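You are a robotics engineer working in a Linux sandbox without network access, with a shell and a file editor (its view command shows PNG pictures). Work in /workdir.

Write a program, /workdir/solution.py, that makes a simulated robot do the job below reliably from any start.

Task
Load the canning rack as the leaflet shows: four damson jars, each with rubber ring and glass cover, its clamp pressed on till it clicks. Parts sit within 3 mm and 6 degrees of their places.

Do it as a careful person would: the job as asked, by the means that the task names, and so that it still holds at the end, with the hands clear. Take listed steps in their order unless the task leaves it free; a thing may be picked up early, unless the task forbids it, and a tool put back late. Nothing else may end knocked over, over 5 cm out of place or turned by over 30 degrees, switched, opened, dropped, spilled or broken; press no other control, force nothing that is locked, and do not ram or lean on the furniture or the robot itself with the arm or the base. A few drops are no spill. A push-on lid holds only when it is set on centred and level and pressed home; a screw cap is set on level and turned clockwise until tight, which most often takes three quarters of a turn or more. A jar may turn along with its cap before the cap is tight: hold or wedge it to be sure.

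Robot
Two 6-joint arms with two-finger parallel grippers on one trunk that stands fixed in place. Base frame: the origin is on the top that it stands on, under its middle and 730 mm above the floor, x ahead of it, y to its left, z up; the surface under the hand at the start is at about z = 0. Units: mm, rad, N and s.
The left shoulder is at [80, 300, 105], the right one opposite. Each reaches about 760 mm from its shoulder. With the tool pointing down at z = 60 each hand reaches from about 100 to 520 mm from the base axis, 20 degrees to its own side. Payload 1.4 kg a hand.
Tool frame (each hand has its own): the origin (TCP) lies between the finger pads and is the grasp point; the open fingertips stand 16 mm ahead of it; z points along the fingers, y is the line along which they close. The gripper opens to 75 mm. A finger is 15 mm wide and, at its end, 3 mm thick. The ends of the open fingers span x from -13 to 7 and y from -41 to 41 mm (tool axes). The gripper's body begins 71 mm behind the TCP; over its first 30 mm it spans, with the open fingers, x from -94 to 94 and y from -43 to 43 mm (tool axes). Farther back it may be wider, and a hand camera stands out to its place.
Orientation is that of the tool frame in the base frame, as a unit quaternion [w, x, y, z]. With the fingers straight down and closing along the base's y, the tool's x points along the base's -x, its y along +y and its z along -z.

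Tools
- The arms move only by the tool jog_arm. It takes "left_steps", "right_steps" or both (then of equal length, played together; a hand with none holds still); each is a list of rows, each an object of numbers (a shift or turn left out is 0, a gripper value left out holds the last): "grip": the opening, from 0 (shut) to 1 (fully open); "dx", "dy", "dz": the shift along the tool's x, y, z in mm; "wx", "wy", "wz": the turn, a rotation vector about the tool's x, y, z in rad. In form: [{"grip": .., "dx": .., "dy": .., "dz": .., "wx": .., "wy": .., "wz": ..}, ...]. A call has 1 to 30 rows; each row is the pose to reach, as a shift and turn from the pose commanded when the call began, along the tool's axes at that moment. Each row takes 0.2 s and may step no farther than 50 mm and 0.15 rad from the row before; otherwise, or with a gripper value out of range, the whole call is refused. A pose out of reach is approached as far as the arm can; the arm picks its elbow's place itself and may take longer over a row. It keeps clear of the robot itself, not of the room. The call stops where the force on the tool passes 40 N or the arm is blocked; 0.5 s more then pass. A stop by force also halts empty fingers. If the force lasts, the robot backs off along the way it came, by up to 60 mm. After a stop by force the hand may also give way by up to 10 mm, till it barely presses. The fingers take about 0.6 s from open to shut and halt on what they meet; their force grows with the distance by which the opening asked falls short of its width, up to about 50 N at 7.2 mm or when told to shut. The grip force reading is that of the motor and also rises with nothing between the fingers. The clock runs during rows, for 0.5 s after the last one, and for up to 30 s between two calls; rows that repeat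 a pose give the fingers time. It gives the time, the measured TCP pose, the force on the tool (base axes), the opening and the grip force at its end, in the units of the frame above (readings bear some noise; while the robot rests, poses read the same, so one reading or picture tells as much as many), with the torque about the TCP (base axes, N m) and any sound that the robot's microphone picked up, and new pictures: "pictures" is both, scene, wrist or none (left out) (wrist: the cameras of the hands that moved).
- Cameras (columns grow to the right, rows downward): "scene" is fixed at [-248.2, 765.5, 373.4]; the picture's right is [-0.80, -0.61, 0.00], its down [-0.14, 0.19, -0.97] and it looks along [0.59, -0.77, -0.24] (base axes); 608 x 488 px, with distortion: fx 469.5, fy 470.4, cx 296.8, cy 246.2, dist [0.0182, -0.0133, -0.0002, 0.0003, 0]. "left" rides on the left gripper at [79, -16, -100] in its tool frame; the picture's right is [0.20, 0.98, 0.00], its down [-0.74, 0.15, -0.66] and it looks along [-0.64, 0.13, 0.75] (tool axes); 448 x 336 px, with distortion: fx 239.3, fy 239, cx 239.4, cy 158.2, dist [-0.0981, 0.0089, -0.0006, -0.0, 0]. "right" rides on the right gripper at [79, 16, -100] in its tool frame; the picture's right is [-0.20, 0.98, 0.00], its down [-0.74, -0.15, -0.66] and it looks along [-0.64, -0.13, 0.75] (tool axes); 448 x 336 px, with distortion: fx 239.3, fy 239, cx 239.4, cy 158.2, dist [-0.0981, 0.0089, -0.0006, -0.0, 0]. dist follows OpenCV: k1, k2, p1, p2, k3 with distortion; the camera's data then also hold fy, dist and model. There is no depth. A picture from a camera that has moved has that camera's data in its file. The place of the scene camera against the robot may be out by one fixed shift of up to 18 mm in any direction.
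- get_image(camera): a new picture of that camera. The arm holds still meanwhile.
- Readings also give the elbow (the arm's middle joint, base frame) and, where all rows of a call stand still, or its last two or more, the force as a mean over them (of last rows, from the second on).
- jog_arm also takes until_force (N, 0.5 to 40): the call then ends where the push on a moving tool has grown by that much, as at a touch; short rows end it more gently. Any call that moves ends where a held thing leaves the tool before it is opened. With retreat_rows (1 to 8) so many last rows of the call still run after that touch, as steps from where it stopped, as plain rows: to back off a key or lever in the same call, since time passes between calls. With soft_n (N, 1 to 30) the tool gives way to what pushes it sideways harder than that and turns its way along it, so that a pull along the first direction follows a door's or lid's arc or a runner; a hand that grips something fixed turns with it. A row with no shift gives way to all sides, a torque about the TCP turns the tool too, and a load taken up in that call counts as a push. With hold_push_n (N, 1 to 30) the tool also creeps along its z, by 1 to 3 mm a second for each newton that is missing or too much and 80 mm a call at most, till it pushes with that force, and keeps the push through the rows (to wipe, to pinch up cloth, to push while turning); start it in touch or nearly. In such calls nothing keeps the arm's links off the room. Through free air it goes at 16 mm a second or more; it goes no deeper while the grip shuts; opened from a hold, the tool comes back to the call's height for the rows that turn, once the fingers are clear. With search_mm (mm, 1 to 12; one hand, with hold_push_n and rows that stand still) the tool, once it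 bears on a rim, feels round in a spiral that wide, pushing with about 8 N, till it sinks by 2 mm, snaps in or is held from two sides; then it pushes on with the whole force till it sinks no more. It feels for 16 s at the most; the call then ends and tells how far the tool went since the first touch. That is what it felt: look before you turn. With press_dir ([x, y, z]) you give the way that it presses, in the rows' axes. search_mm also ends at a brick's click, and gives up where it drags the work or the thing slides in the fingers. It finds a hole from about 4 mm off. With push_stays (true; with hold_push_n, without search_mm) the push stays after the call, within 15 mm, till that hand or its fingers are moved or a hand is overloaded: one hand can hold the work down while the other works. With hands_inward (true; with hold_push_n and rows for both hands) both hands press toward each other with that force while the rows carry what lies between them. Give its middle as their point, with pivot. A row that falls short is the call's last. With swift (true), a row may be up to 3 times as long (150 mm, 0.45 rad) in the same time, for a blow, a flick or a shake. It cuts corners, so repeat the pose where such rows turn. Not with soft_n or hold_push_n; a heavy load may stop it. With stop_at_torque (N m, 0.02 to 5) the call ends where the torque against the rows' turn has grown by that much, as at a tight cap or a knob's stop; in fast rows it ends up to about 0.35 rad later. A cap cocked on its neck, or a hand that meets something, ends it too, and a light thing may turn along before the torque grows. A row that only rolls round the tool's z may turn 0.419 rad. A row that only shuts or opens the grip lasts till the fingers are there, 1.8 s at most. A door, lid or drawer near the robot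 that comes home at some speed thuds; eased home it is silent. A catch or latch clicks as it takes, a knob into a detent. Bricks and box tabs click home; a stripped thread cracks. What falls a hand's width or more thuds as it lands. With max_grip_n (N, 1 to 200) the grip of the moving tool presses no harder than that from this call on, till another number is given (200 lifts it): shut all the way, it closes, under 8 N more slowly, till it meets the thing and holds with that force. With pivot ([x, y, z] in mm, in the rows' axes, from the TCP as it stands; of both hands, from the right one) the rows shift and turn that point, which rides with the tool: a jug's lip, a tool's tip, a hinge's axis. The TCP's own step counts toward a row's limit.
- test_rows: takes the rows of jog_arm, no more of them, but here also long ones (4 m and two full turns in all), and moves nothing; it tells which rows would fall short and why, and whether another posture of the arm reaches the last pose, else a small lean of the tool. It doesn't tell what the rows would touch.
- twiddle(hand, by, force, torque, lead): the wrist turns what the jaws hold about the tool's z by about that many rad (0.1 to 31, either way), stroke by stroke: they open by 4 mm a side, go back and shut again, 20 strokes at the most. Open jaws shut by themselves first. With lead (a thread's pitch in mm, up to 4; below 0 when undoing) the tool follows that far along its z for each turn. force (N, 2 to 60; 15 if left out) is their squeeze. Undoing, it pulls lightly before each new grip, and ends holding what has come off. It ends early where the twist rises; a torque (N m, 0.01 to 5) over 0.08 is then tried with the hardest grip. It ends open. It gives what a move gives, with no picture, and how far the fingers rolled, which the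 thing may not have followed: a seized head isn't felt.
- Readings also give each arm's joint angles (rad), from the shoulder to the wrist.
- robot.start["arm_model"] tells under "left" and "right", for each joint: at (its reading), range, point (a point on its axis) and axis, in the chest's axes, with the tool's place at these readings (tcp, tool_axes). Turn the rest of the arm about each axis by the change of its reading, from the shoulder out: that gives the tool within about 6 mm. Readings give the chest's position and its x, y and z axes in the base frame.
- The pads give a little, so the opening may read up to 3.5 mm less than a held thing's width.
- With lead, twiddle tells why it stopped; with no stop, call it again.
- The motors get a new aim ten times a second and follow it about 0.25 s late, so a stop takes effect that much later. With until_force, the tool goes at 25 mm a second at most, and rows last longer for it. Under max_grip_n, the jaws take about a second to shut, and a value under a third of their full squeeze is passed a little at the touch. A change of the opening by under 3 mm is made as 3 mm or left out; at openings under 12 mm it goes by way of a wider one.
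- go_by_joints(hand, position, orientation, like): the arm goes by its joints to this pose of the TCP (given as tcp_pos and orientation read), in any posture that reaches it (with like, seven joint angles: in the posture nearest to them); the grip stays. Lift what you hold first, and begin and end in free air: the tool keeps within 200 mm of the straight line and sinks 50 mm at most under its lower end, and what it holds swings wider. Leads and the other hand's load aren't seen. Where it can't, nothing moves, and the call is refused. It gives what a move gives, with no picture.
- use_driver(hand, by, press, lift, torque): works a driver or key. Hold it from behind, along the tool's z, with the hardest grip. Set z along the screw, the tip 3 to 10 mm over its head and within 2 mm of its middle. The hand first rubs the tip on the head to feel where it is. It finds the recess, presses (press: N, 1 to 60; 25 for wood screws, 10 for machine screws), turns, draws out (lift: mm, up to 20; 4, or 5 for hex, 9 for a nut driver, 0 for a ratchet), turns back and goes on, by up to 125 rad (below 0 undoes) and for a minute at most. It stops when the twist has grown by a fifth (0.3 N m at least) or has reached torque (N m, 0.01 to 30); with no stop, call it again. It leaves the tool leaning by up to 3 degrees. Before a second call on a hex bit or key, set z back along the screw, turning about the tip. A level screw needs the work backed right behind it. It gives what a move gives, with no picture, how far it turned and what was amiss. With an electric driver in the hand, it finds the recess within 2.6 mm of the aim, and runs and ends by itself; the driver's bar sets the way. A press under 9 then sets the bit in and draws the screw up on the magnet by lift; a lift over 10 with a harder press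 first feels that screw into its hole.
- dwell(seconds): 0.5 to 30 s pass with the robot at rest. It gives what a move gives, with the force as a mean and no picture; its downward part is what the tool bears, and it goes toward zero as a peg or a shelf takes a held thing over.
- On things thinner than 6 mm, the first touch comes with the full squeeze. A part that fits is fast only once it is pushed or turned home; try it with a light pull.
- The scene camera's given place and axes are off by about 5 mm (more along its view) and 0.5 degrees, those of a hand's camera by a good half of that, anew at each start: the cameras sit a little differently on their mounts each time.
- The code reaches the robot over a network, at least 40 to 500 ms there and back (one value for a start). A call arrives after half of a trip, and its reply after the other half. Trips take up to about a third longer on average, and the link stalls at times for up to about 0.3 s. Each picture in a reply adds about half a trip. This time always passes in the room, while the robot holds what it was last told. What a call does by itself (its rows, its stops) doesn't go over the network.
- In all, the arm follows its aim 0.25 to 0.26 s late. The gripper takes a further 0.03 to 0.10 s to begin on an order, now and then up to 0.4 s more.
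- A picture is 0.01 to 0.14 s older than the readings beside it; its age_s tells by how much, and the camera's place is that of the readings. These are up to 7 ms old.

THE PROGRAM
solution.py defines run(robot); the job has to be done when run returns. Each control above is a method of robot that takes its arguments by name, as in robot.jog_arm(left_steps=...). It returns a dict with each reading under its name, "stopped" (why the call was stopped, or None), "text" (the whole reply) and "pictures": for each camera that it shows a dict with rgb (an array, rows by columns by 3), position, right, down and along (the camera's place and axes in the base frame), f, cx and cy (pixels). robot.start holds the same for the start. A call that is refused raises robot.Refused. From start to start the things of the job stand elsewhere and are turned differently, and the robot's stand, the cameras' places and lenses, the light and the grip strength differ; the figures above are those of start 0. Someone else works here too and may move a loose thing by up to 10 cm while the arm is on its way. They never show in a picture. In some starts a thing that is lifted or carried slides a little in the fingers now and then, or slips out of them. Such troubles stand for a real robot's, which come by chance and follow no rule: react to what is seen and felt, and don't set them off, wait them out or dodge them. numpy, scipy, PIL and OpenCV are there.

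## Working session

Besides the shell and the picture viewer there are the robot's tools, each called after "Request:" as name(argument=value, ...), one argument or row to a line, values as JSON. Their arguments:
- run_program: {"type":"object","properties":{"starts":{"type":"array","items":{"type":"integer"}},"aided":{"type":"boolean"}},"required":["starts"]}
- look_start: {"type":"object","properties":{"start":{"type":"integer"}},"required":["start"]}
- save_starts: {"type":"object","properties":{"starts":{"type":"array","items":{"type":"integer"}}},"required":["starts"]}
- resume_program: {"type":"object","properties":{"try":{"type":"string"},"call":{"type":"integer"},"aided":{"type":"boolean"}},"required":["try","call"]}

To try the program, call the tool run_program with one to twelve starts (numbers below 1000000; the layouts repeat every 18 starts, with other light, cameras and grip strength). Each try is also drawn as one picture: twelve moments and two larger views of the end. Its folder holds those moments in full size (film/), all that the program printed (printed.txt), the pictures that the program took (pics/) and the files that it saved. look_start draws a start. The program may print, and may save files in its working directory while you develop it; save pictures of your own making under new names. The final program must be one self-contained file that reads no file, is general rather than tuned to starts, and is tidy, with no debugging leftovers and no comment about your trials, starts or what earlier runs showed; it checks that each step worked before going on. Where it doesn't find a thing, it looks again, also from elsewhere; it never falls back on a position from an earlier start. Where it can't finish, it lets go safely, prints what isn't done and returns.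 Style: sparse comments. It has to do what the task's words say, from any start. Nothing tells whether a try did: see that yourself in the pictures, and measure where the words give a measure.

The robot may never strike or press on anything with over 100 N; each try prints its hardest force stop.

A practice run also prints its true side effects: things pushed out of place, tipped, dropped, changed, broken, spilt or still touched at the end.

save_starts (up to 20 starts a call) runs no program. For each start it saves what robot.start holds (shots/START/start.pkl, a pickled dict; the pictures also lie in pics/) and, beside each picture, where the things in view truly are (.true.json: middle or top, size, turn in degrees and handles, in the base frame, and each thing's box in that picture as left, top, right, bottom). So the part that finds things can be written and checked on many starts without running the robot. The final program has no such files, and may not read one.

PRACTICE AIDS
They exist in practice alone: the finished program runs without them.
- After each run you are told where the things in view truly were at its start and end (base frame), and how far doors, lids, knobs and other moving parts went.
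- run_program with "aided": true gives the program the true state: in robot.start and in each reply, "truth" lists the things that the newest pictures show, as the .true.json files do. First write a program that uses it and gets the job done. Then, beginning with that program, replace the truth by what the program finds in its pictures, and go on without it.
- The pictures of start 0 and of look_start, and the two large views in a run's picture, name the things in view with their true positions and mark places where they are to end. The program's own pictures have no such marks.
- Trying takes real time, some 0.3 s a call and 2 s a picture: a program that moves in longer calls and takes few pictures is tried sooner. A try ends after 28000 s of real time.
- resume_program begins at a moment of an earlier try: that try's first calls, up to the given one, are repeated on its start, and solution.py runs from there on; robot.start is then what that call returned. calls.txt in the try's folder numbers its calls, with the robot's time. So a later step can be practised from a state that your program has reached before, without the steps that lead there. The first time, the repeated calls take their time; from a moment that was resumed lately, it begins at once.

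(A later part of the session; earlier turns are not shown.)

```bash
cd /workdir && wc -l src/*.py && cat src/h_find.py src/j_job.py src/z_run.py
```

```text
  186 src/a_kin.py
  226 src/b_arm.py
  214 src/c_view.py
  149 src/d_rack.py
  130 src/e_room.py
  220 src/f_things.py
  172 src/g_bench.py
  145 src/h_find.py
   81 src/h_plan.py
  200 src/i_hands.py
  213 src/j_job.py
    9 src/z_run.py
 1945 total


# ------------------------------------------------------------ finding things

MAP_STEP = 2.5


def seek(thing, views, T, spread, pivot, count=1200):
    """The frame near T at which a part's outline best fits the views, and the share of it that does.

    spread is as for fit_outline."""
    rng = np.random.default_rng(0)
    spread = np.diag(spread) if np.ndim(spread) == 1 else spread
    outlines = [thing.outline(view, T) for view in views]
    best = np.zeros((1, spread.shape[1]))
    for size, blur in ((1.2, 2), (.45, 1.3), (.2, 1)):
        x = np.r_[best, best[rng.integers(len(best), size=count)] + rng.normal(0, size, (count, best.shape[1]))]
        frames = moved(T, x @ spread.T, pivot)
        scores = np.mean([edge_score(view, outline, frames, blur) for view, outline in zip(views, outlines)], 0)
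        order, best = np.argsort(.006 * np.sum(x * x, 1) - scores), []
        for k in order[:200]:
            if len(best) < 8 and all(norm(x[k] - b) > size for b in best):
                best.append(x[k])
        best = np.array(best)
    fits = [fit_outline(views, thing.outline, T, spread, (2.5, 2, 1.5), pivot, spread @ x, .08) for x in best[:3]]
    return max(zip(fits, best), key=lambda f: f[0][1] - .005 * f[1] @ f[1])[0]


def blurred(image, mm):
    return cv2.GaussianBlur(image, (0, 0), mm / MAP_STEP)


def hoop(radius, width):
    g = np.arange(-18, 19) * MAP_STEP
    weights = np.exp(-((np.hypot(g, g[:, None]) - radius) / width) ** 2)
    return weights / weights.sum()


def likeness(kind, colour, seen):
    """A map that peaks where a part of some kind may lie, from one picture laid flat on the bench."""
    r, g, b = np.moveaxis(colour, -1, 0)
    if kind is Jar:
        return blurred(np.clip(np.minimum(r - g, b - g + .1), 0, .4) * seen, 13)
    if kind is Ring:
        return cv2.filter2D(np.clip(np.minimum(r - g - .25, g - b), 0, .3) * seen, -1, hoop(25.7, 5.5) - hoop(25.7, 11))
    if kind is Cover:
        return cv2.filter2D(np.clip(g - r, -.05, .2) * seen, -1, hoop(25, 5.5) - hoop(25, 11))
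    x, y = np.gradient(r + g + b)
    weight = cv2.erode(seen, np.ones((3, 3))) / (x * x + y * y + .1)
    xx, xy, yy = (blurred(v * weight, 13) for v in (x * x, x * y, y * y))
    return cv2.filter2D((xx + yy) / 2 - np.hypot((xx - yy) / 2, xy), -1, hoop(24, 14))


def clear_views(views, point, count):
    """The nearest views that have most of a point's surroundings in sight."""
    def merit(view):
        return np.mean(view.open_at(view.project(point + circle(28, 0, 12)))) ** 3 / norm(pos(view.camera) - point)

    return sorted((view for view in views if merit(view) > 1 / 1000), key=merit)[-count:]


class Finder(Bench):
    def floor(self, points):
        own = (points - pos(self.rack)) @ rot(self.rack)
        return np.where(norm(own[..., :2]) < PLATE_RADIUS, PLATE_Z, BOARD_Z * np.all(np.abs(own[..., :2]) < BOARD_HALF, -1))

    def balance(self, views):
        """Takes the board's colour as each camera's grey."""
        points = self.ground(20, -20) + [0, 0, BOARD_Z - PLATE_Z]
        for arm in self.arms:
            pixels = [(view, view.project(points)) for view in views if view.arm is arm]
            arm.tint = np.median(np.concatenate([sample(view.log, uv)[view.open_at(uv)] for view, uv in pixels]), 0)

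    def spots(self, kind, views, count, level=None):
        """The likeliest places for a kind of part, leaving out those of parts already known."""
        axes = (np.arange(-half - 150, half + 150, MAP_STEP) for half in BOARD_HALF)
        own = np.stack(np.meshgrid(*axes, [0], indexing='ij'), -1)[:, :, 0]
        points = apply(self.rack, own)
        points[..., 2] = kind.usual_level if level is None else level
        taken = [(solid, z, 12) for solid in self.furniture + self.fixtures for z in (2, 22)]
        taken += [(thing.solid(), thing.middle[2], 8) for thing in self.things]
        free = np.all([solid.distance(points * [1, 1, 0] + [0, 0, z]) > margin for solid, z, margin in taken], 0)
        plain = free & ((kind is not Clamp) | (np.abs(np.max(np.abs(own[..., :2]) - BOARD_HALF, -1)) > 4))
        total, weight = np.zeros(free.shape), 1.
        for view in views:
            uv = view.project(points)
            seen = (view.open_at(uv) & (norm(points - pos(view.camera)) < 450)).astype(np.float32)
            if seen.any():
                total += likeness(kind, sample(view.log, uv) - view.arm.tint.astype(np.float32), seen * plain)
                weight += blurred(seen, 13)
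        merit = free * total / weight * np.where(norm(own) < PLATE_RADIUS + 25, .25, 1)
        places = []
        while len(places) < count and merit.max() > kind.faint:
            places.append(points[np.unravel_index(merit.argmax(), merit.shape)])
            merit = merit * (norm(points - places[-1]) > 38)
        return places

    def edges_near(self, place, reach):
        """Directions along the board's edges near a place, with the board to their left."""
        own = apply(inv(self.rack), [place])[0]
        return [np.cross(UP, self.rack[:3, k] * np.sign(own[k])) for k in (0, 1) if abs(abs(own[k]) - BOARD_HALF[k]) < reach]

    def postures(self, kind, place):
        """Turns and lifts with which a part may lie at a place, also leaning on the board's edge."""
        leans = [turn(edge * np.radians(lean)) for edge in self.edges_near(place, 42) for lean in kind.leans]
        return kind.postures + [(lean @ R, 0) for lean in leans for R, lift in kind.postures if not lift]

    def doubt(self, thing, mm):
        """By how much a resting part may be off the frame that it is thought to have."""
        spin = 0 if thing.tilt < 4 and not isinstance(thing, Clamp) else 20 if isinstance(thing, Ring) else 4
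        if thing.level and not self.edges_near(thing.middle, 25):
            return [mm, mm, .6, .2, .2, spin]
        return [mm, mm, 1.5, 4, 4, spin]

    def recognise(self, kind, place, views, reach=15.):
        """The part of some kind that best fits the views near a place, its score, and that of its best rival."""
        thing, views = kind(None), clear_views(views, place, 5)
        if not views:
            return thing, 0., 0.
        steps = np.arange(-reach, reach + 1, 3.)
        places = np.array([place + [x, y, 0] for x, y in product(steps, steps) if np.hypot(x, y) <= reach + 1])
        found = []
        for R, lift in self.postures(kind, place):
            frames = frame(places - R @ thing.centre, R)
            skin = apply(frames, thing.skin)
            frames[:, 2, 3] += (self.floor(skin) - skin[..., 2]).max(1) + lift
            middle, scores = frames[len(frames) // 2], 0
            for view in views:
                blur = round(1000 / norm(place - pos(view.camera))) / 2
                outline = thing.outline(view, middle)[::2]
                uv, normals = place_outline(view, outline, middle)
                ends = view.project(apply(frames, [thing.centre]))
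                scores = scores + support(view, outline, uv + ends - ends[len(ends) // 2], normals, blur)
            found.append((scores.max(), frames[scores.argmax()]))
        fits = []
        for _, T in sorted(found, key=lambda f: -f[0]):
            if len(fits) < 5 and all(thing.apart(T, F) > 6 for F, _, _ in fits):
                fits.append((T, *self.refine(thing, views, T)))
        _, thing.T, score = max(fits, key=lambda f: f[2])
        return thing, score, max([s for _, T, s in fits if thing.apart(T, thing.T) > 7], default=0.)

    def refine(self, thing, views, T):
        thing.T = T
        T, _ = seek(thing, views, T, self.doubt(thing, 2), thing.middle, 300)
        return T, np.mean([edge_score(view, thing.outline(view, T), T[None], strict=thing.strict) for view in views])


# ------------------------------------------------------------------ the job

STEPS = (Jar, Ring, Cover, Clamp)


class Loader(Hands):
    def loose(self, kind):
        return [thing for thing in self.things if isinstance(thing, kind) and thing.cup is None]

    def lacking(self, kind):
        return len(CUPS) - sum(isinstance(thing, kind) for thing in self.things)

    def collect(self, kind, views):
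        """Adds the parts of a kind that the views show and that are not yet known."""
        found = [self.recognise(kind, place, views) for place in self.spots(kind, views, self.lacking(kind) + kind.decoys)]
        for thing, score, _ in sorted(found, key=lambda f: -f[1]):
            say('found', thing.name, score, thing.middle, thing.tilt)
            if self.lacking(kind) and score > kind.likely and all(norm(thing.middle - t.middle) > 28 for t in self.things):
                self.things.append(thing)
                self.note_stand(thing)

    def note_stand(self, thing):
        foot = thing.middle * [1, 1, 0]
        if all(fixture.distance(foot + 20 * UP) > 15 for fixture in self.fixtures):
            if isinstance(thing, Ring) and thing.on_stand:
                self.fixtures.append(Solid(frame(foot), BOARD_Z, 29.5, 33))
            elif isinstance(thing, Cover) and thing.level and 20 < thing.T[2, 3] < 26:
                self.fixtures.append(Solid(frame(foot), BOARD_Z, 26, 19))

    def survey(self):
        views = self.tune() + self.views_of(self.ground(30, 110), (250, 320), 3)
        self.balance(views)
        for kind in STEPS:
            self.collect(kind, views)
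        self.search(Jar)

    def search(self, kind, near=None):
        """Looks for lacking parts, first round a place, then all over the bench."""
        ground = self.ground(25, 130)
        areas = [ground[::2], ground] if near is None else [ground[norm((ground - near)[:, :2]) < 135], ground]
        for points in areas:
            self.unknown_height = 85. * bool(self.lacking(Jar))
            if self.lacking(kind) and len(points):
                self.collect(kind, self.views_of(points, (225, 290), 3))
        self.unknown_height = 0.

    def close_views(self, thing):
        return self.views_of(thing.middle + circle(35, 0, 6), (175, 215), 3, 50)

    def inspect(self, thing):
        """Makes sure of how a loose part lies."""
        views = []
        for _ in range(2):
            views += self.close_views(thing)
            seen, score, rival = self.recognise(type(thing), thing.middle, views, 12)
            say('inspect', thing.name, len(views), score, rival, seen.middle if score else '', seen.tilt if score else '', TRUTH(seen if score else thing, self.arms[0], 0, 1))
            if score > thing.likely + .08 and (score > rival + .08 or not isinstance(thing, Clamp)):
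                break
        if score < thing.likely:
            raise Missing(f'the {thing.name} is not there')
        thing.T = seen.T

    def seat(self, kind, cup):
        return self.rack @ frame(CUPS[cup] + kind.seat * UP, about(2, np.pi / 2))

    def misfit(self, thing, goal, views):
        """How a part sits on the rack: its shift (mm) and tilt (degrees) from its place, and how well that was seen."""
        goals = [self.as_seen(view, goal) for view in views]
        views = [view.shifted(pos(goal) - pos(seen)) for view, seen in zip(views, goals)]
        size = 1 if len(views) == 1 else 2
        T, share = seek(thing, views, goal, np.array([2, 2, 1, 3, 3, 2 * isinstance(thing, Clamp)]) * size, pos(goal))
        for view in views: note('fit', n=view.n, kind=thing.name, T=T)
        thing.T = T
        return pos(T) - pos(goal), thing.tilt, share

    def sits_well(self, arm, thing, goal):
        for views in (lambda: [arm.look()], lambda: self.close_views(thing)):
            thing.T = goal
            shift, tilt, share = self.misfit(thing, goal, views())
            say('check', thing.name, shift, tilt, share, TRUTH(thing, arm, 0, 1))
            if share > thing.sure and norm(shift) < thing.allowed[0] and tilt < thing.allowed[1]:
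                thing.T = goal
                return True
        if share < thing.sure:
            raise Missing(f'the {thing.name} is not in its place')
        return False

    def square_up(self, thing, goal):
        """Shuts the fingers lightly across a jar's flange, which centres a ring or cover that lies askew on it."""
        offset = pos(thing.T) - pos(goal) - 20 * thing.T[:3, 2]
        middle = pos(goal) + (Ring.seat - thing.seat) * UP
        axes = np.array([tool_axes(*a) for a in product(range(0, 360, 15), (0, 12, 24, 34), (0,))])
        tools = frame(middle - (FINGERTIP - 7) * axes[..., 2], axes)
        aside = 1 - np.abs(axes[:, :2, 1] @ unit(offset[:2]))
        costs = [self.effort(arm, tools, OPENING, [thing]) + 8 * aside for arm in self.arms]
        side, k = np.unravel_index(np.argmin(costs), np.shape(costs))
        arm, tool = self.arms[side], tools[k]
        if np.isinf(np.min(costs)):
            raise Trouble(f'no way to centre the {thing.name}')
        arm.grip(OPENING)
        self.hover(arm, tool, self.space(arm), 40)
        self.descend(arm, self.as_seen(arm.look(), tool), 20)
        arm.grip(54, 8)
        self.let_go(arm, OPENING, 40)
        return arm

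    def snap(self, arm, clamp):
        """Presses the held clamp down until it is heard to snap."""
        for force in (12., 20., 27., 34.):
            resting, arm.sounds = arm.read.copy(), ''
            arm.press(pos(clamp.T), force * np.array([.3, .55, .8, 1, 1, 1]))
            say('press', force, arm.force, arm.stop, arm.sounds, TRUTH(clamp, arm, 1))
            arm.send([resting] * 2)
            if re.search('snap|click', arm.sounds):
                return True
        return False

    def mount(self, thing, cup):
        """Brings a loose part to its place on the rack, and checks it there."""
        kind = type(thing)
        goal = self.seat(kind, cup)
        aim = shifted(goal, 9 * UP * (kind is Ring))
        arm = self.fetch(thing, aim)
        for _ in range(3):
            short = self.put(arm, thing, aim, on_rack=True)
            if short < 9 and (kind is not Clamp or self.snap(arm, thing)):
                break
            self.rise(arm, thing.sunk + 12)
        else:
            raise Trouble(f'the {thing.name} did not go home')
        self.release(arm)
        for _ in range(3):
            if kind is Clamp or self.sits_well(arm, thing, goal):
                thing.T, thing.cup = goal, cup
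                return
            if kind is Jar or norm(pos(thing.T) - pos(goal)) > 9:
                break
            arm = self.square_up(thing, goal)
        raise Trouble(f'the {thing.name} does not sit well')

    def choose(self, kind, cup):
        """The loose part that is the least trouble to bring to a cup."""
        def effort(thing):
            if thing.T[2, 3] > 60 and norm((thing.middle - pos(self.seat(kind, cup)))[:2]) < 40:
                return -1
            first, last, _ = self.ends(thing, self.seat(kind, cup))
            return 20 * thing.failures + min((first + last).min(), first.min() + 6, 19)

        if not self.loose(kind):
            self.search(kind)
        if not self.loose(kind):
            raise Trouble(f'no {kind.name} was found')
        return min(self.loose(kind), key=effort)

    def load(self, kind, cup):
        """Tries a few times to get a part of a kind onto a cup; tells what kept it from that."""
        for _ in range(6):
            thing = None
            try:
                thing = self.choose(kind, cup)
                if thing.T[2, 3] < 60:
                    self.inspect(thing)
                self.mount(thing, cup)
                return None
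            except Trouble as trouble:
                reason = trouble
                say('TROUBLE', repr(trouble))
            if thing is None:
                break
            self.recover(thing, isinstance(reason, Missing))
        return reason

    def recover(self, thing, lost):
        thing.failures += 1
        for arm in self.arms:
            try:
                if arm.held:
                    self.set_aside(arm)
                elif np.abs(arm.angles - arm.parked).max() > .1:
                    self.rise(arm, 25)
                arm.grip(OPENING)
            except Trouble as trouble:
                lost = lost or isinstance(trouble, Missing)
        if lost:
            self.things.remove(thing)
            self.search(type(thing), thing.middle)

    def work(self):
        self.survey()
        keep(self)
        self.fill(STEPS)

    def fill(self, steps):
        cups = list(range(len(CUPS)))
        for kind in steps:
            for cup in list(cups):
                if any(isinstance(t, kind) and t.cup == cup for t in self.things): continue
                reason = self.load(kind, cup)
                if reason:
                    print(f'Not done: cup {cup + 1} lacks its {kind.name} and what goes on it ({reason}).')
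                    cups.remove(cup)
                keep(self)

    def withdraw(self):
        for arm in self.arms:
            try:
                if arm.held:
                    self.set_aside(arm)
                self.park(arm)
            except Trouble:
                self.let_go(arm, OPENING, 100)


def run(robot):
    loader = Loader(robot)
    try:
        loader.work()
    except (Trouble, robot.Refused) as trouble:
        print(f'Not done: the rack is not fully loaded ({trouble}).')
    loader.withdraw()
```

```bash
cd /workdir && cat src/a_kin.py src/b_arm.py
```

```text
"""Loads the canning rack: four jars, then their rings, covers and clamps."""
import re
from copy import copy
from functools import lru_cache
from itertools import combinations, product

import cv2
import numpy as np
from scipy import ndimage
from scipy.optimize import least_squares
from scipy.spatial.transform import Rotation

UP = np.array([0., 0., 1.])
DOWN = np.diag([-1., 1., -1.])


class Trouble(Exception):
    """A step did not work out."""


class Missing(Trouble):
    """A part is not where it was thought to be."""


class Moved(Trouble):
    """A part was found, but lies too differently for the plan."""


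# ---------------------------------------------------------------- geometry

def norm(v):
    return np.linalg.norm(v, axis=-1)


def unit(v):
    v = np.asarray(v, float)
    return v / np.maximum(norm(v), 1e-9)[..., None]


def turn(vec):
    vec = np.asarray(vec, float)
    return Rotation.from_rotvec(vec.reshape(-1, 3)).as_matrix().reshape(vec.shape + (3,))


def turn_vec(R):
    return Rotation.from_matrix(R.reshape(-1, 3, 3)).as_rotvec().reshape(R.shape[:-1])


def about(axis, angle):
    angle = np.asarray(angle, float)
    i, j = (axis + 1) % 3, (axis + 2) % 3
    R = np.zeros(angle.shape + (3, 3))
    R[..., axis, axis] = 1
    R[..., i, i] = R[..., j, j] = np.cos(angle)
    R[..., j, i] = np.sin(angle)
    R[..., i, j] = -R[..., j, i]
    return R


def frame(p=(0, 0, 0), R=np.eye(3)):
    p, R = np.asarray(p, float), np.asarray(R, float)
    T = np.zeros(np.broadcast_shapes(p.shape[:-1], R.shape[:-2]) + (4, 4))
    T[..., :3, :3], T[..., :3, 3], T[..., 3, 3] = R, p, 1
    return T


def pos(T):
    return T[..., :3, 3]


def rot(T):
    return T[..., :3, :3]


def inv(T):
    R = rot(T).swapaxes(-1, -2)
    return frame(-(R @ pos(T)[..., None])[..., 0], R)


def apply(T, points):
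    """Points (n, 3) carried by one frame or a stack of frames."""
    return np.asarray(points, float) @ rot(T).swapaxes(-1, -2) + pos(T)[..., None, :]


def shifted(T, by):
    return frame(pos(T) + by, rot(T))


def blend(A, B, u):
    u = np.asarray(u, float)[..., None]
    return frame(pos(A) + u * (pos(B) - pos(A)), turn(u * turn_vec(rot(B) @ rot(A).T)) @ rot(A))


def angle_between(a, b):
    return np.degrees(np.arccos(np.clip(np.sum(unit(a) * unit(b), -1), -1, 1)))


def aligning(a, b):
    """The smallest rotation that takes direction a to direction b."""
    return turn(unit(np.cross(a, b)) * np.radians(angle_between(a, b))[..., None])


def wrap(angle, period=2 * np.pi):
    return (angle + period / 2) % period - period / 2


def circle(radius, z=0., n=48):
    t = np.arange(n) * 2 * np.pi / n
    return np.c_[radius * np.cos(t), radius * np.sin(t), np.full(n, float(z))]


def tool_axes(yaw, pitch=0., roll=0.):
    """Fingers leaning by pitch towards the heading yaw, then rolled (degrees)."""
    return about(2, np.radians(yaw)) @ about(1, -np.radians(pitch)) @ DOWN @ about(2, np.radians(roll))


# -------------------------------------------------------------- kinematics
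# Six right-handed joint angles, all zero with the upper arm up and the tool down.

UPPER_ARM = np.array([0., 0., 264.])
FOREARM = np.array([245., 0., 60.])
WRIST = np.array([0., 0., -74.])
HAND = np.array([-44., 0., -166.3])
JOINT_LOW = np.array([-2.45, -1.45, -1.48, -3.0, -1.46, -2.0])
JOINT_HIGH = np.array([2.45, 1.95, 1.42, -.075, 1.46, 2.0])


def links(base, a):
    """Places of shoulder, elbow, wrist pitch joint and wrist centre, and the tool's frame."""
    R = rot(base) @ about(2, a[..., 0])
    shoulder = pos(base) + 20 * R[..., 0]
    elbow = shoulder + R @ about(1, a[..., 1]) @ UPPER_ARM
    pitch = elbow + R @ about(1, a[..., 1] + a[..., 2]) @ FOREARM
    R = R @ about(1, a[..., 1] + a[..., 2] + a[..., 3])
    centre = pitch + R @ WRIST
    ahead = R[..., 0]
    R = R @ about(0, a[..., 4]) @ about(2, a[..., 5])
    return shoulder, elbow, pitch, centre, ahead, frame(centre + R @ HAND, R @ DOWN)


def forward(base, a):
    return links(base, a)[-1]


def inverse(base, T):
    """Joint angles for tool frames; NaN where they are out of reach."""
    T = inv(base) @ T
    M = rot(T) @ DOWN
    w = pos(T) - M @ HAND
    swing = np.arctan2(w[..., 1], w[..., 0])
    N = about(2, -swing) @ M
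    pitch = np.arctan2(N[..., 0, 2], N[..., 2, 2])
    x = norm(w[..., :2]) - 20 - WRIST[2] * np.sin(pitch)
    z = w[..., 2] - WRIST[2] * np.cos(pitch)
    upper, fore, d = norm(UPPER_ARM), norm(FOREARM), np.hypot(x, z)
    with np.errstate(invalid='ignore'):
        lean = np.arctan2(x, z) - np.arccos((upper ** 2 + d ** 2 - fore ** 2) / (2 * upper * d))
    dip = np.arctan2(FOREARM[2], FOREARM[0]) - np.arctan2(z - upper * np.cos(lean), x - upper * np.sin(lean))
    return np.stack([swing, lean, dip - lean, pitch - dip, -np.arcsin(np.clip(N[..., 1, 2], -1, 1)),
                     np.arctan2(N[..., 1, 0], N[..., 1, 1])], -1)


def joint_lines(base, a):
    shoulder, elbow, pitch, centre, ahead, T = links(base, a)
    side = (rot(base) @ about(2, a[..., 0]))[..., 1]
    zero = np.zeros_like(side)
    return (np.stack([zero + pos(base), shoulder, elbow, pitch, centre, centre], -2),
            np.stack([zero + base[:3, 2], side, side, side, ahead, -rot(T)[..., 2]], -2), T)


def jacobian(base, a, point):
    points, axes, _ = joint_lines(base, a)
    return np.cross(axes, point - points).T


def gravity_torque(base, a, load=0.):
    """Rough weight torque on each joint (N m), with a load in kg."""
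    points, axes, T = joint_lines(base, a)
    p = [points[..., i, :] for i in range(6)]
    masses = [(1, 1.47, (p[1] + p[2]) / 2), (2, .98, (p[2] + p[3]) / 2), (3, .47, .3 * p[3] + .7 * p[4]),
              (4, .4, p[4] + rot(T) @ [0, 0, 20.]), (5, .7, p[4] + rot(T) @ [-10, 0, 80.]), (5, load, pos(T))]
    total = 0
    for last, mass, at in masses:
        arm = np.cross(at[..., None, :] - points, [0, 0, -9.81e-3 * mass])
        total = total + np.sum(arm * axes, -1) * (np.arange(6) <= last)
    return total


# ------------------------------------------------------------------- an arm

FRICTION_LAG = np.radians([.3, .95, .85, .9, .7, .75])
GEAR_PLAY = np.radians([.17, 0, 0, .06, .1, .13])
SAG = np.radians([0, .03, .01, .3, .6, 3.])
SERVO_STIFFNESS = np.array([80., 80., 80., 10., 10., 10.])
OPENING = 75.


class Arm:
    """One arm. Poses and angles here are the true ones, as far as the calibration tells."""

    def __init__(self, robot, side):
        self.robot, self.side = robot, side
        self.sign = 1 if side == 'left' else -1
        self.base = self.nominal_base = frame([60., 300. * self.sign, 105.])
        self.offsets = np.zeros(6)
        s = self.sign
        axes = np.array([[.204 * s, .979, 0], [-.739, .154 * s, -.656], [-.643, .133 * s, .754]]).T
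        self.nominal_mount = frame([78.8, -16.3 * s, -100.2], Rotation.from_matrix(axes).as_matrix())
        self.mount = self.nominal_mount
        self.parked = np.radians([50. * s, -26, 6, -30, 0, 0])
        self.barred = np.zeros((0, 6))
        self.held, self.tint = None, np.zeros(3)
        self.play = np.zeros(6)
        self.read = self.view = None
        self.sounds, self.stop = '', None
        self.take(robot.start)
        self.first = self.read.copy()
        self.command = self.read.copy()
        self.doubt = 1.

    def take(self, reply):
        key = self.side + '_'
        q, s = reply[key + 'joint angles'], self.sign
        a = np.array([-s * q[0], q[1], q[3] - np.pi / 2, q[4] - np.pi / 2, s * (q[5] - np.pi / 2), s * q[6]])
        p = pos(forward(self.nominal_base, a))
        J = jacobian(self.nominal_base, a, p)
        a += J.T @ np.linalg.solve(J @ J.T + 300. ** 2 * np.eye(3), reply[key + 'tcp_pos'] - p)
        if self.read is not None:
            self.play = np.clip(self.play - (a - self.read), -GEAR_PLAY, GEAR_PLAY)
        self.read = a
        self.gap = reply[key + 'finger_gap']
        self.force = np.array(reply[key + 'force'], float)
        self.sounds += ' '.join(re.findall(r'heard:.*', reply['text']))

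    def bend(self, a):
        return SAG * gravity_torque(self.base, a, self.held.mass if self.held else 0.)

    @property
    def uncorrected(self):
        return self.read + self.play + self.bend(self.read)

    @property
    def angles(self):
        return self.uncorrected + self.offsets

    @property
    def pose(self):
        return forward(self.base, self.angles)

    def to_read(self, a):
        return a - self.offsets - self.bend(a - self.offsets)

    def room(self, a):
        """How far (rad) the nearest joint is from its end; negative out of range."""
        r = a - self.offsets
        return np.nan_to_num(np.minimum(r - JOINT_LOW, JOINT_HIGH - r).min(-1), nan=-1.)

    def solve(self, T):
        return inverse(self.base, T)

    def line(self, start, goal):
        n = 2 + int(max(norm(pos(goal) - pos(start)) / 6, norm(turn_vec(rot(goal) @ rot(start).T)) / .04))
        return self.solve(blend(start, goal, np.linspace(0, 1, n)))

    def send(self, commands, grip=None, **options):
        """Play joint commands as rows; tells whether all of them ran."""
        commands = np.clip(np.atleast_2d(commands), JOINT_LOW - .03, JOINT_HIGH + .03)
        chain = [self.command]
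        for c in commands:
            step = inv(forward(self.base, chain[-1])) @ forward(self.base, c)
            n = 1 + int(max(norm(pos(step)) / 46, norm(turn_vec(rot(step))) / .14))
            chain += list(np.linspace(chain[-1], c, n + 1)[1:])
        for first in range(1, len(chain), 30):
            part = np.array(chain[first:first + 30])
            steps = inv(forward(self.base, self.command)) @ forward(self.base, part)
            rows = [dict(zip(('dx', 'dy', 'dz', 'wx', 'wy', 'wz'), row))
                    for row in np.c_[pos(steps), turn_vec(rot(steps))].tolist()]
            if grip is not None:
                rows[0]['grip'] = float(np.clip(grip / OPENING, 0, 1))
            reply = self.robot.jog_arm(**{self.side + '_steps': rows}, **options)
            self.take(reply)
            self.stop = reply['stopped']
            if self.stop or 'out of reach' in reply['text']:
                if "robot's body" in reply['text']:
                    self.barred = np.r_[self.barred, [self.angles + .17 * unit(part[-1] - self.read)]]
                way = np.linspace(np.r_[[self.command], part[:-1]], part, 12).reshape(-1, 6)
                here = pos(forward(self.base, self.read))
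                self.command = way[np.argmin(norm(pos(forward(self.base, way)) - here))]
                if not self.stop or 'the measured one' in self.stop or norm(pos(forward(self.base, self.command)) - here) > 20:
                    self.command = self.read.copy()
                self.doubt = 1.
                if self.held:
                    self.take(self.robot.dwell(seconds=1.))
                    self.check_hold()
                return False
            self.command = part[-1]
            self.check_hold()
        return True

    def check_hold(self):
        thing = self.held
        if thing and self.gap < thing.width - 2.5 - thing.width / 10:
            self.held, thing.T = None, self.pose @ inv(thing.hold)
            raise Missing(f'the {thing.name} slipped out')

    def drive(self, targets, hold=1, touching=False, **options):
        """Follow joint readings, leading each joint by its friction."""
        at, lead, run = self.read.copy(), np.zeros(6), np.zeros(6)
        start, commands = at.copy(), []
        for target in targets:
            move = target - at
            going = np.abs(move) > 1e-3
            run = np.where(going, np.where(move * run > 0, run, 0) + move, run)
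            lead = np.where(going, np.sign(move), lead)
            at = np.where(going, target, at)
            commands.append(at + lead * FRICTION_LAG)
        done = self.send(commands + commands[-1:] * hold, **options)
        if done and not touching:
            miss = self.read - at
            sliding = (np.abs(run) > .015) | ((lead != 0) & (np.abs(self.read - start) > .002) & (miss * lead > 0))
            stuck = (lead != 0) & (miss * lead < 0)
            self.command = self.command + np.where(sliding | stuck, max(self.doubt, .6) * miss, 0)
            self.doubt *= .7
        return done

    def follow(self, path, speed=35., **options):
        """Along true joint angles, easing in and out; speed in mm a row."""
        path = np.r_[[self.angles], path]
        T = forward(self.base, path)
        spin = norm(turn_vec(rot(T[1:]) @ rot(T[:-1]).swapaxes(-1, -2)))
        swing = np.abs(np.diff(path, axis=0)).max(1)
        along = np.r_[0, np.cumsum(np.maximum(norm(np.diff(pos(T), axis=0)), 280 * np.maximum(spin, swing)) + 1e-6)]
        n = int(along[-1] / speed) + 1
        weights = np.r_[.5, np.ones(n - 1), .5, .2] if n > 1 else np.array([.7, .3])
        marks = np.cumsum(weights) / weights.sum() * along[-1]
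        targets = np.stack([np.interp(marks, along, path[:, j]) for j in range(6)], 1)
        targets = self.to_read(targets)
        targets[-1] += GEAR_PLAY * np.sign(targets[-1] - targets[max(len(targets) - 3, 0)])
        return self.drive(targets, **options)

    def straight(self, goal, speed=20., **options):
        path = self.line(self.pose, goal)[1:]
        if np.any(self.room(path) < -.06):
            raise Trouble('out of reach')
        return self.follow(path, speed, **options)

    def settle(self, goal, point=(0, 0, 0), across=.8, height=1.5, tilt=1.2, tries=9):
        """Nudge the joints until a point of the tool is where the goal has it."""
        target = apply(goal, [point])[0]
        whole = self.solve(goal)
        for k in range(tries):
            T = self.pose
            error = target - apply(T, [point])[0]
            off = np.degrees(norm(turn_vec(rot(goal) @ rot(T).T)))
            if norm(error[:2]) < across and abs(error[2]) < height and off < tilt + .15 * k:
                return True
            if (off > tilt + .15 * k or norm(error) > 6) and not np.isnan(whole).any():
                move = whole - self.angles
                move *= np.abs(move) > np.radians([.12, .15, .2, .3, .3, .4])
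            else:
                J = jacobian(self.base, self.angles, target)
                move, best = None, np.inf
                scale = np.array([1, 1, across / height])
                for n in (1, 2, 3):
                    for joints in map(list, combinations(range(5), n)):
                        d = np.linalg.lstsq(J[:, joints] * scale[:, None], error * scale, rcond=None)[0]
                        jitter = .003 * norm(J[:, joints].T * scale)
                        cost = (norm((J[:, joints] @ d - error) * scale) ** 2 + jitter @ jitter
                                + 3000 * np.sum((d - np.nan_to_num(whole - self.angles)[joints]) ** 2)
                                - 3000 * np.sum(np.nan_to_num(whole - self.angles)[joints] ** 2))
                        if cost < best:
                            move, best = np.zeros(6), cost
                            move[joints] = d
            self.nudge(move)
        return False

    def nudge(self, move, **options):
        slack = np.where(np.abs(move) > 1e-3, self.play + GEAR_PLAY * np.sign(move), 0)
        return self.drive([self.read + move + slack], **options)

    def above(self, goal, rise):
        """The pose from which the shoulder alone lowers the tool by about rise onto the goal."""
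        a = self.solve(goal)
        if np.isnan(a).any():
            raise Trouble('out of reach')
        a[1] -= rise / max(norm(jacobian(self.base, a, pos(goal))[:, 1]), 150)
        return forward(self.base, a)

    def sink(self, depth, **options):
        """Down by the shoulder alone, which keeps the other joints' friction out of it."""
        lever = max(norm(jacobian(self.base, self.angles, pos(self.pose))[:, 1]), 150)
        steps = np.linspace(0, depth / lever, 2 + int(abs(depth) / 4))[1:]
        return self.drive(self.read + np.outer(steps, np.eye(6)[1]), **options)

    def press(self, point, newtons):
        """Presses down at a point, each joint aiming as far ahead as its share of the load will bend it."""
        torque = -jacobian(self.base, self.angles, point)[2] / 1000
        lag = FRICTION_LAG * np.tanh(torque / .02)
        self.send([self.read + lag + force * torque / SERVO_STIFFNESS for force in newtons])

    def grip(self, gap, squeeze=200):
        reply = self.robot.jog_arm(**{self.side + '_steps': [{'grip': float(np.clip(gap / OPENING, 0, 1))}] * 3},
                                   max_grip_n=squeeze)
        self.take(reply)
        return self.gap

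    def look(self):
        reply = self.robot.get_image(camera=self.side)
        if self.side + '_joint angles' in reply:
            self.take(reply)
        self.view = View(reply['pictures'][self.side], self)
        return self.view
```

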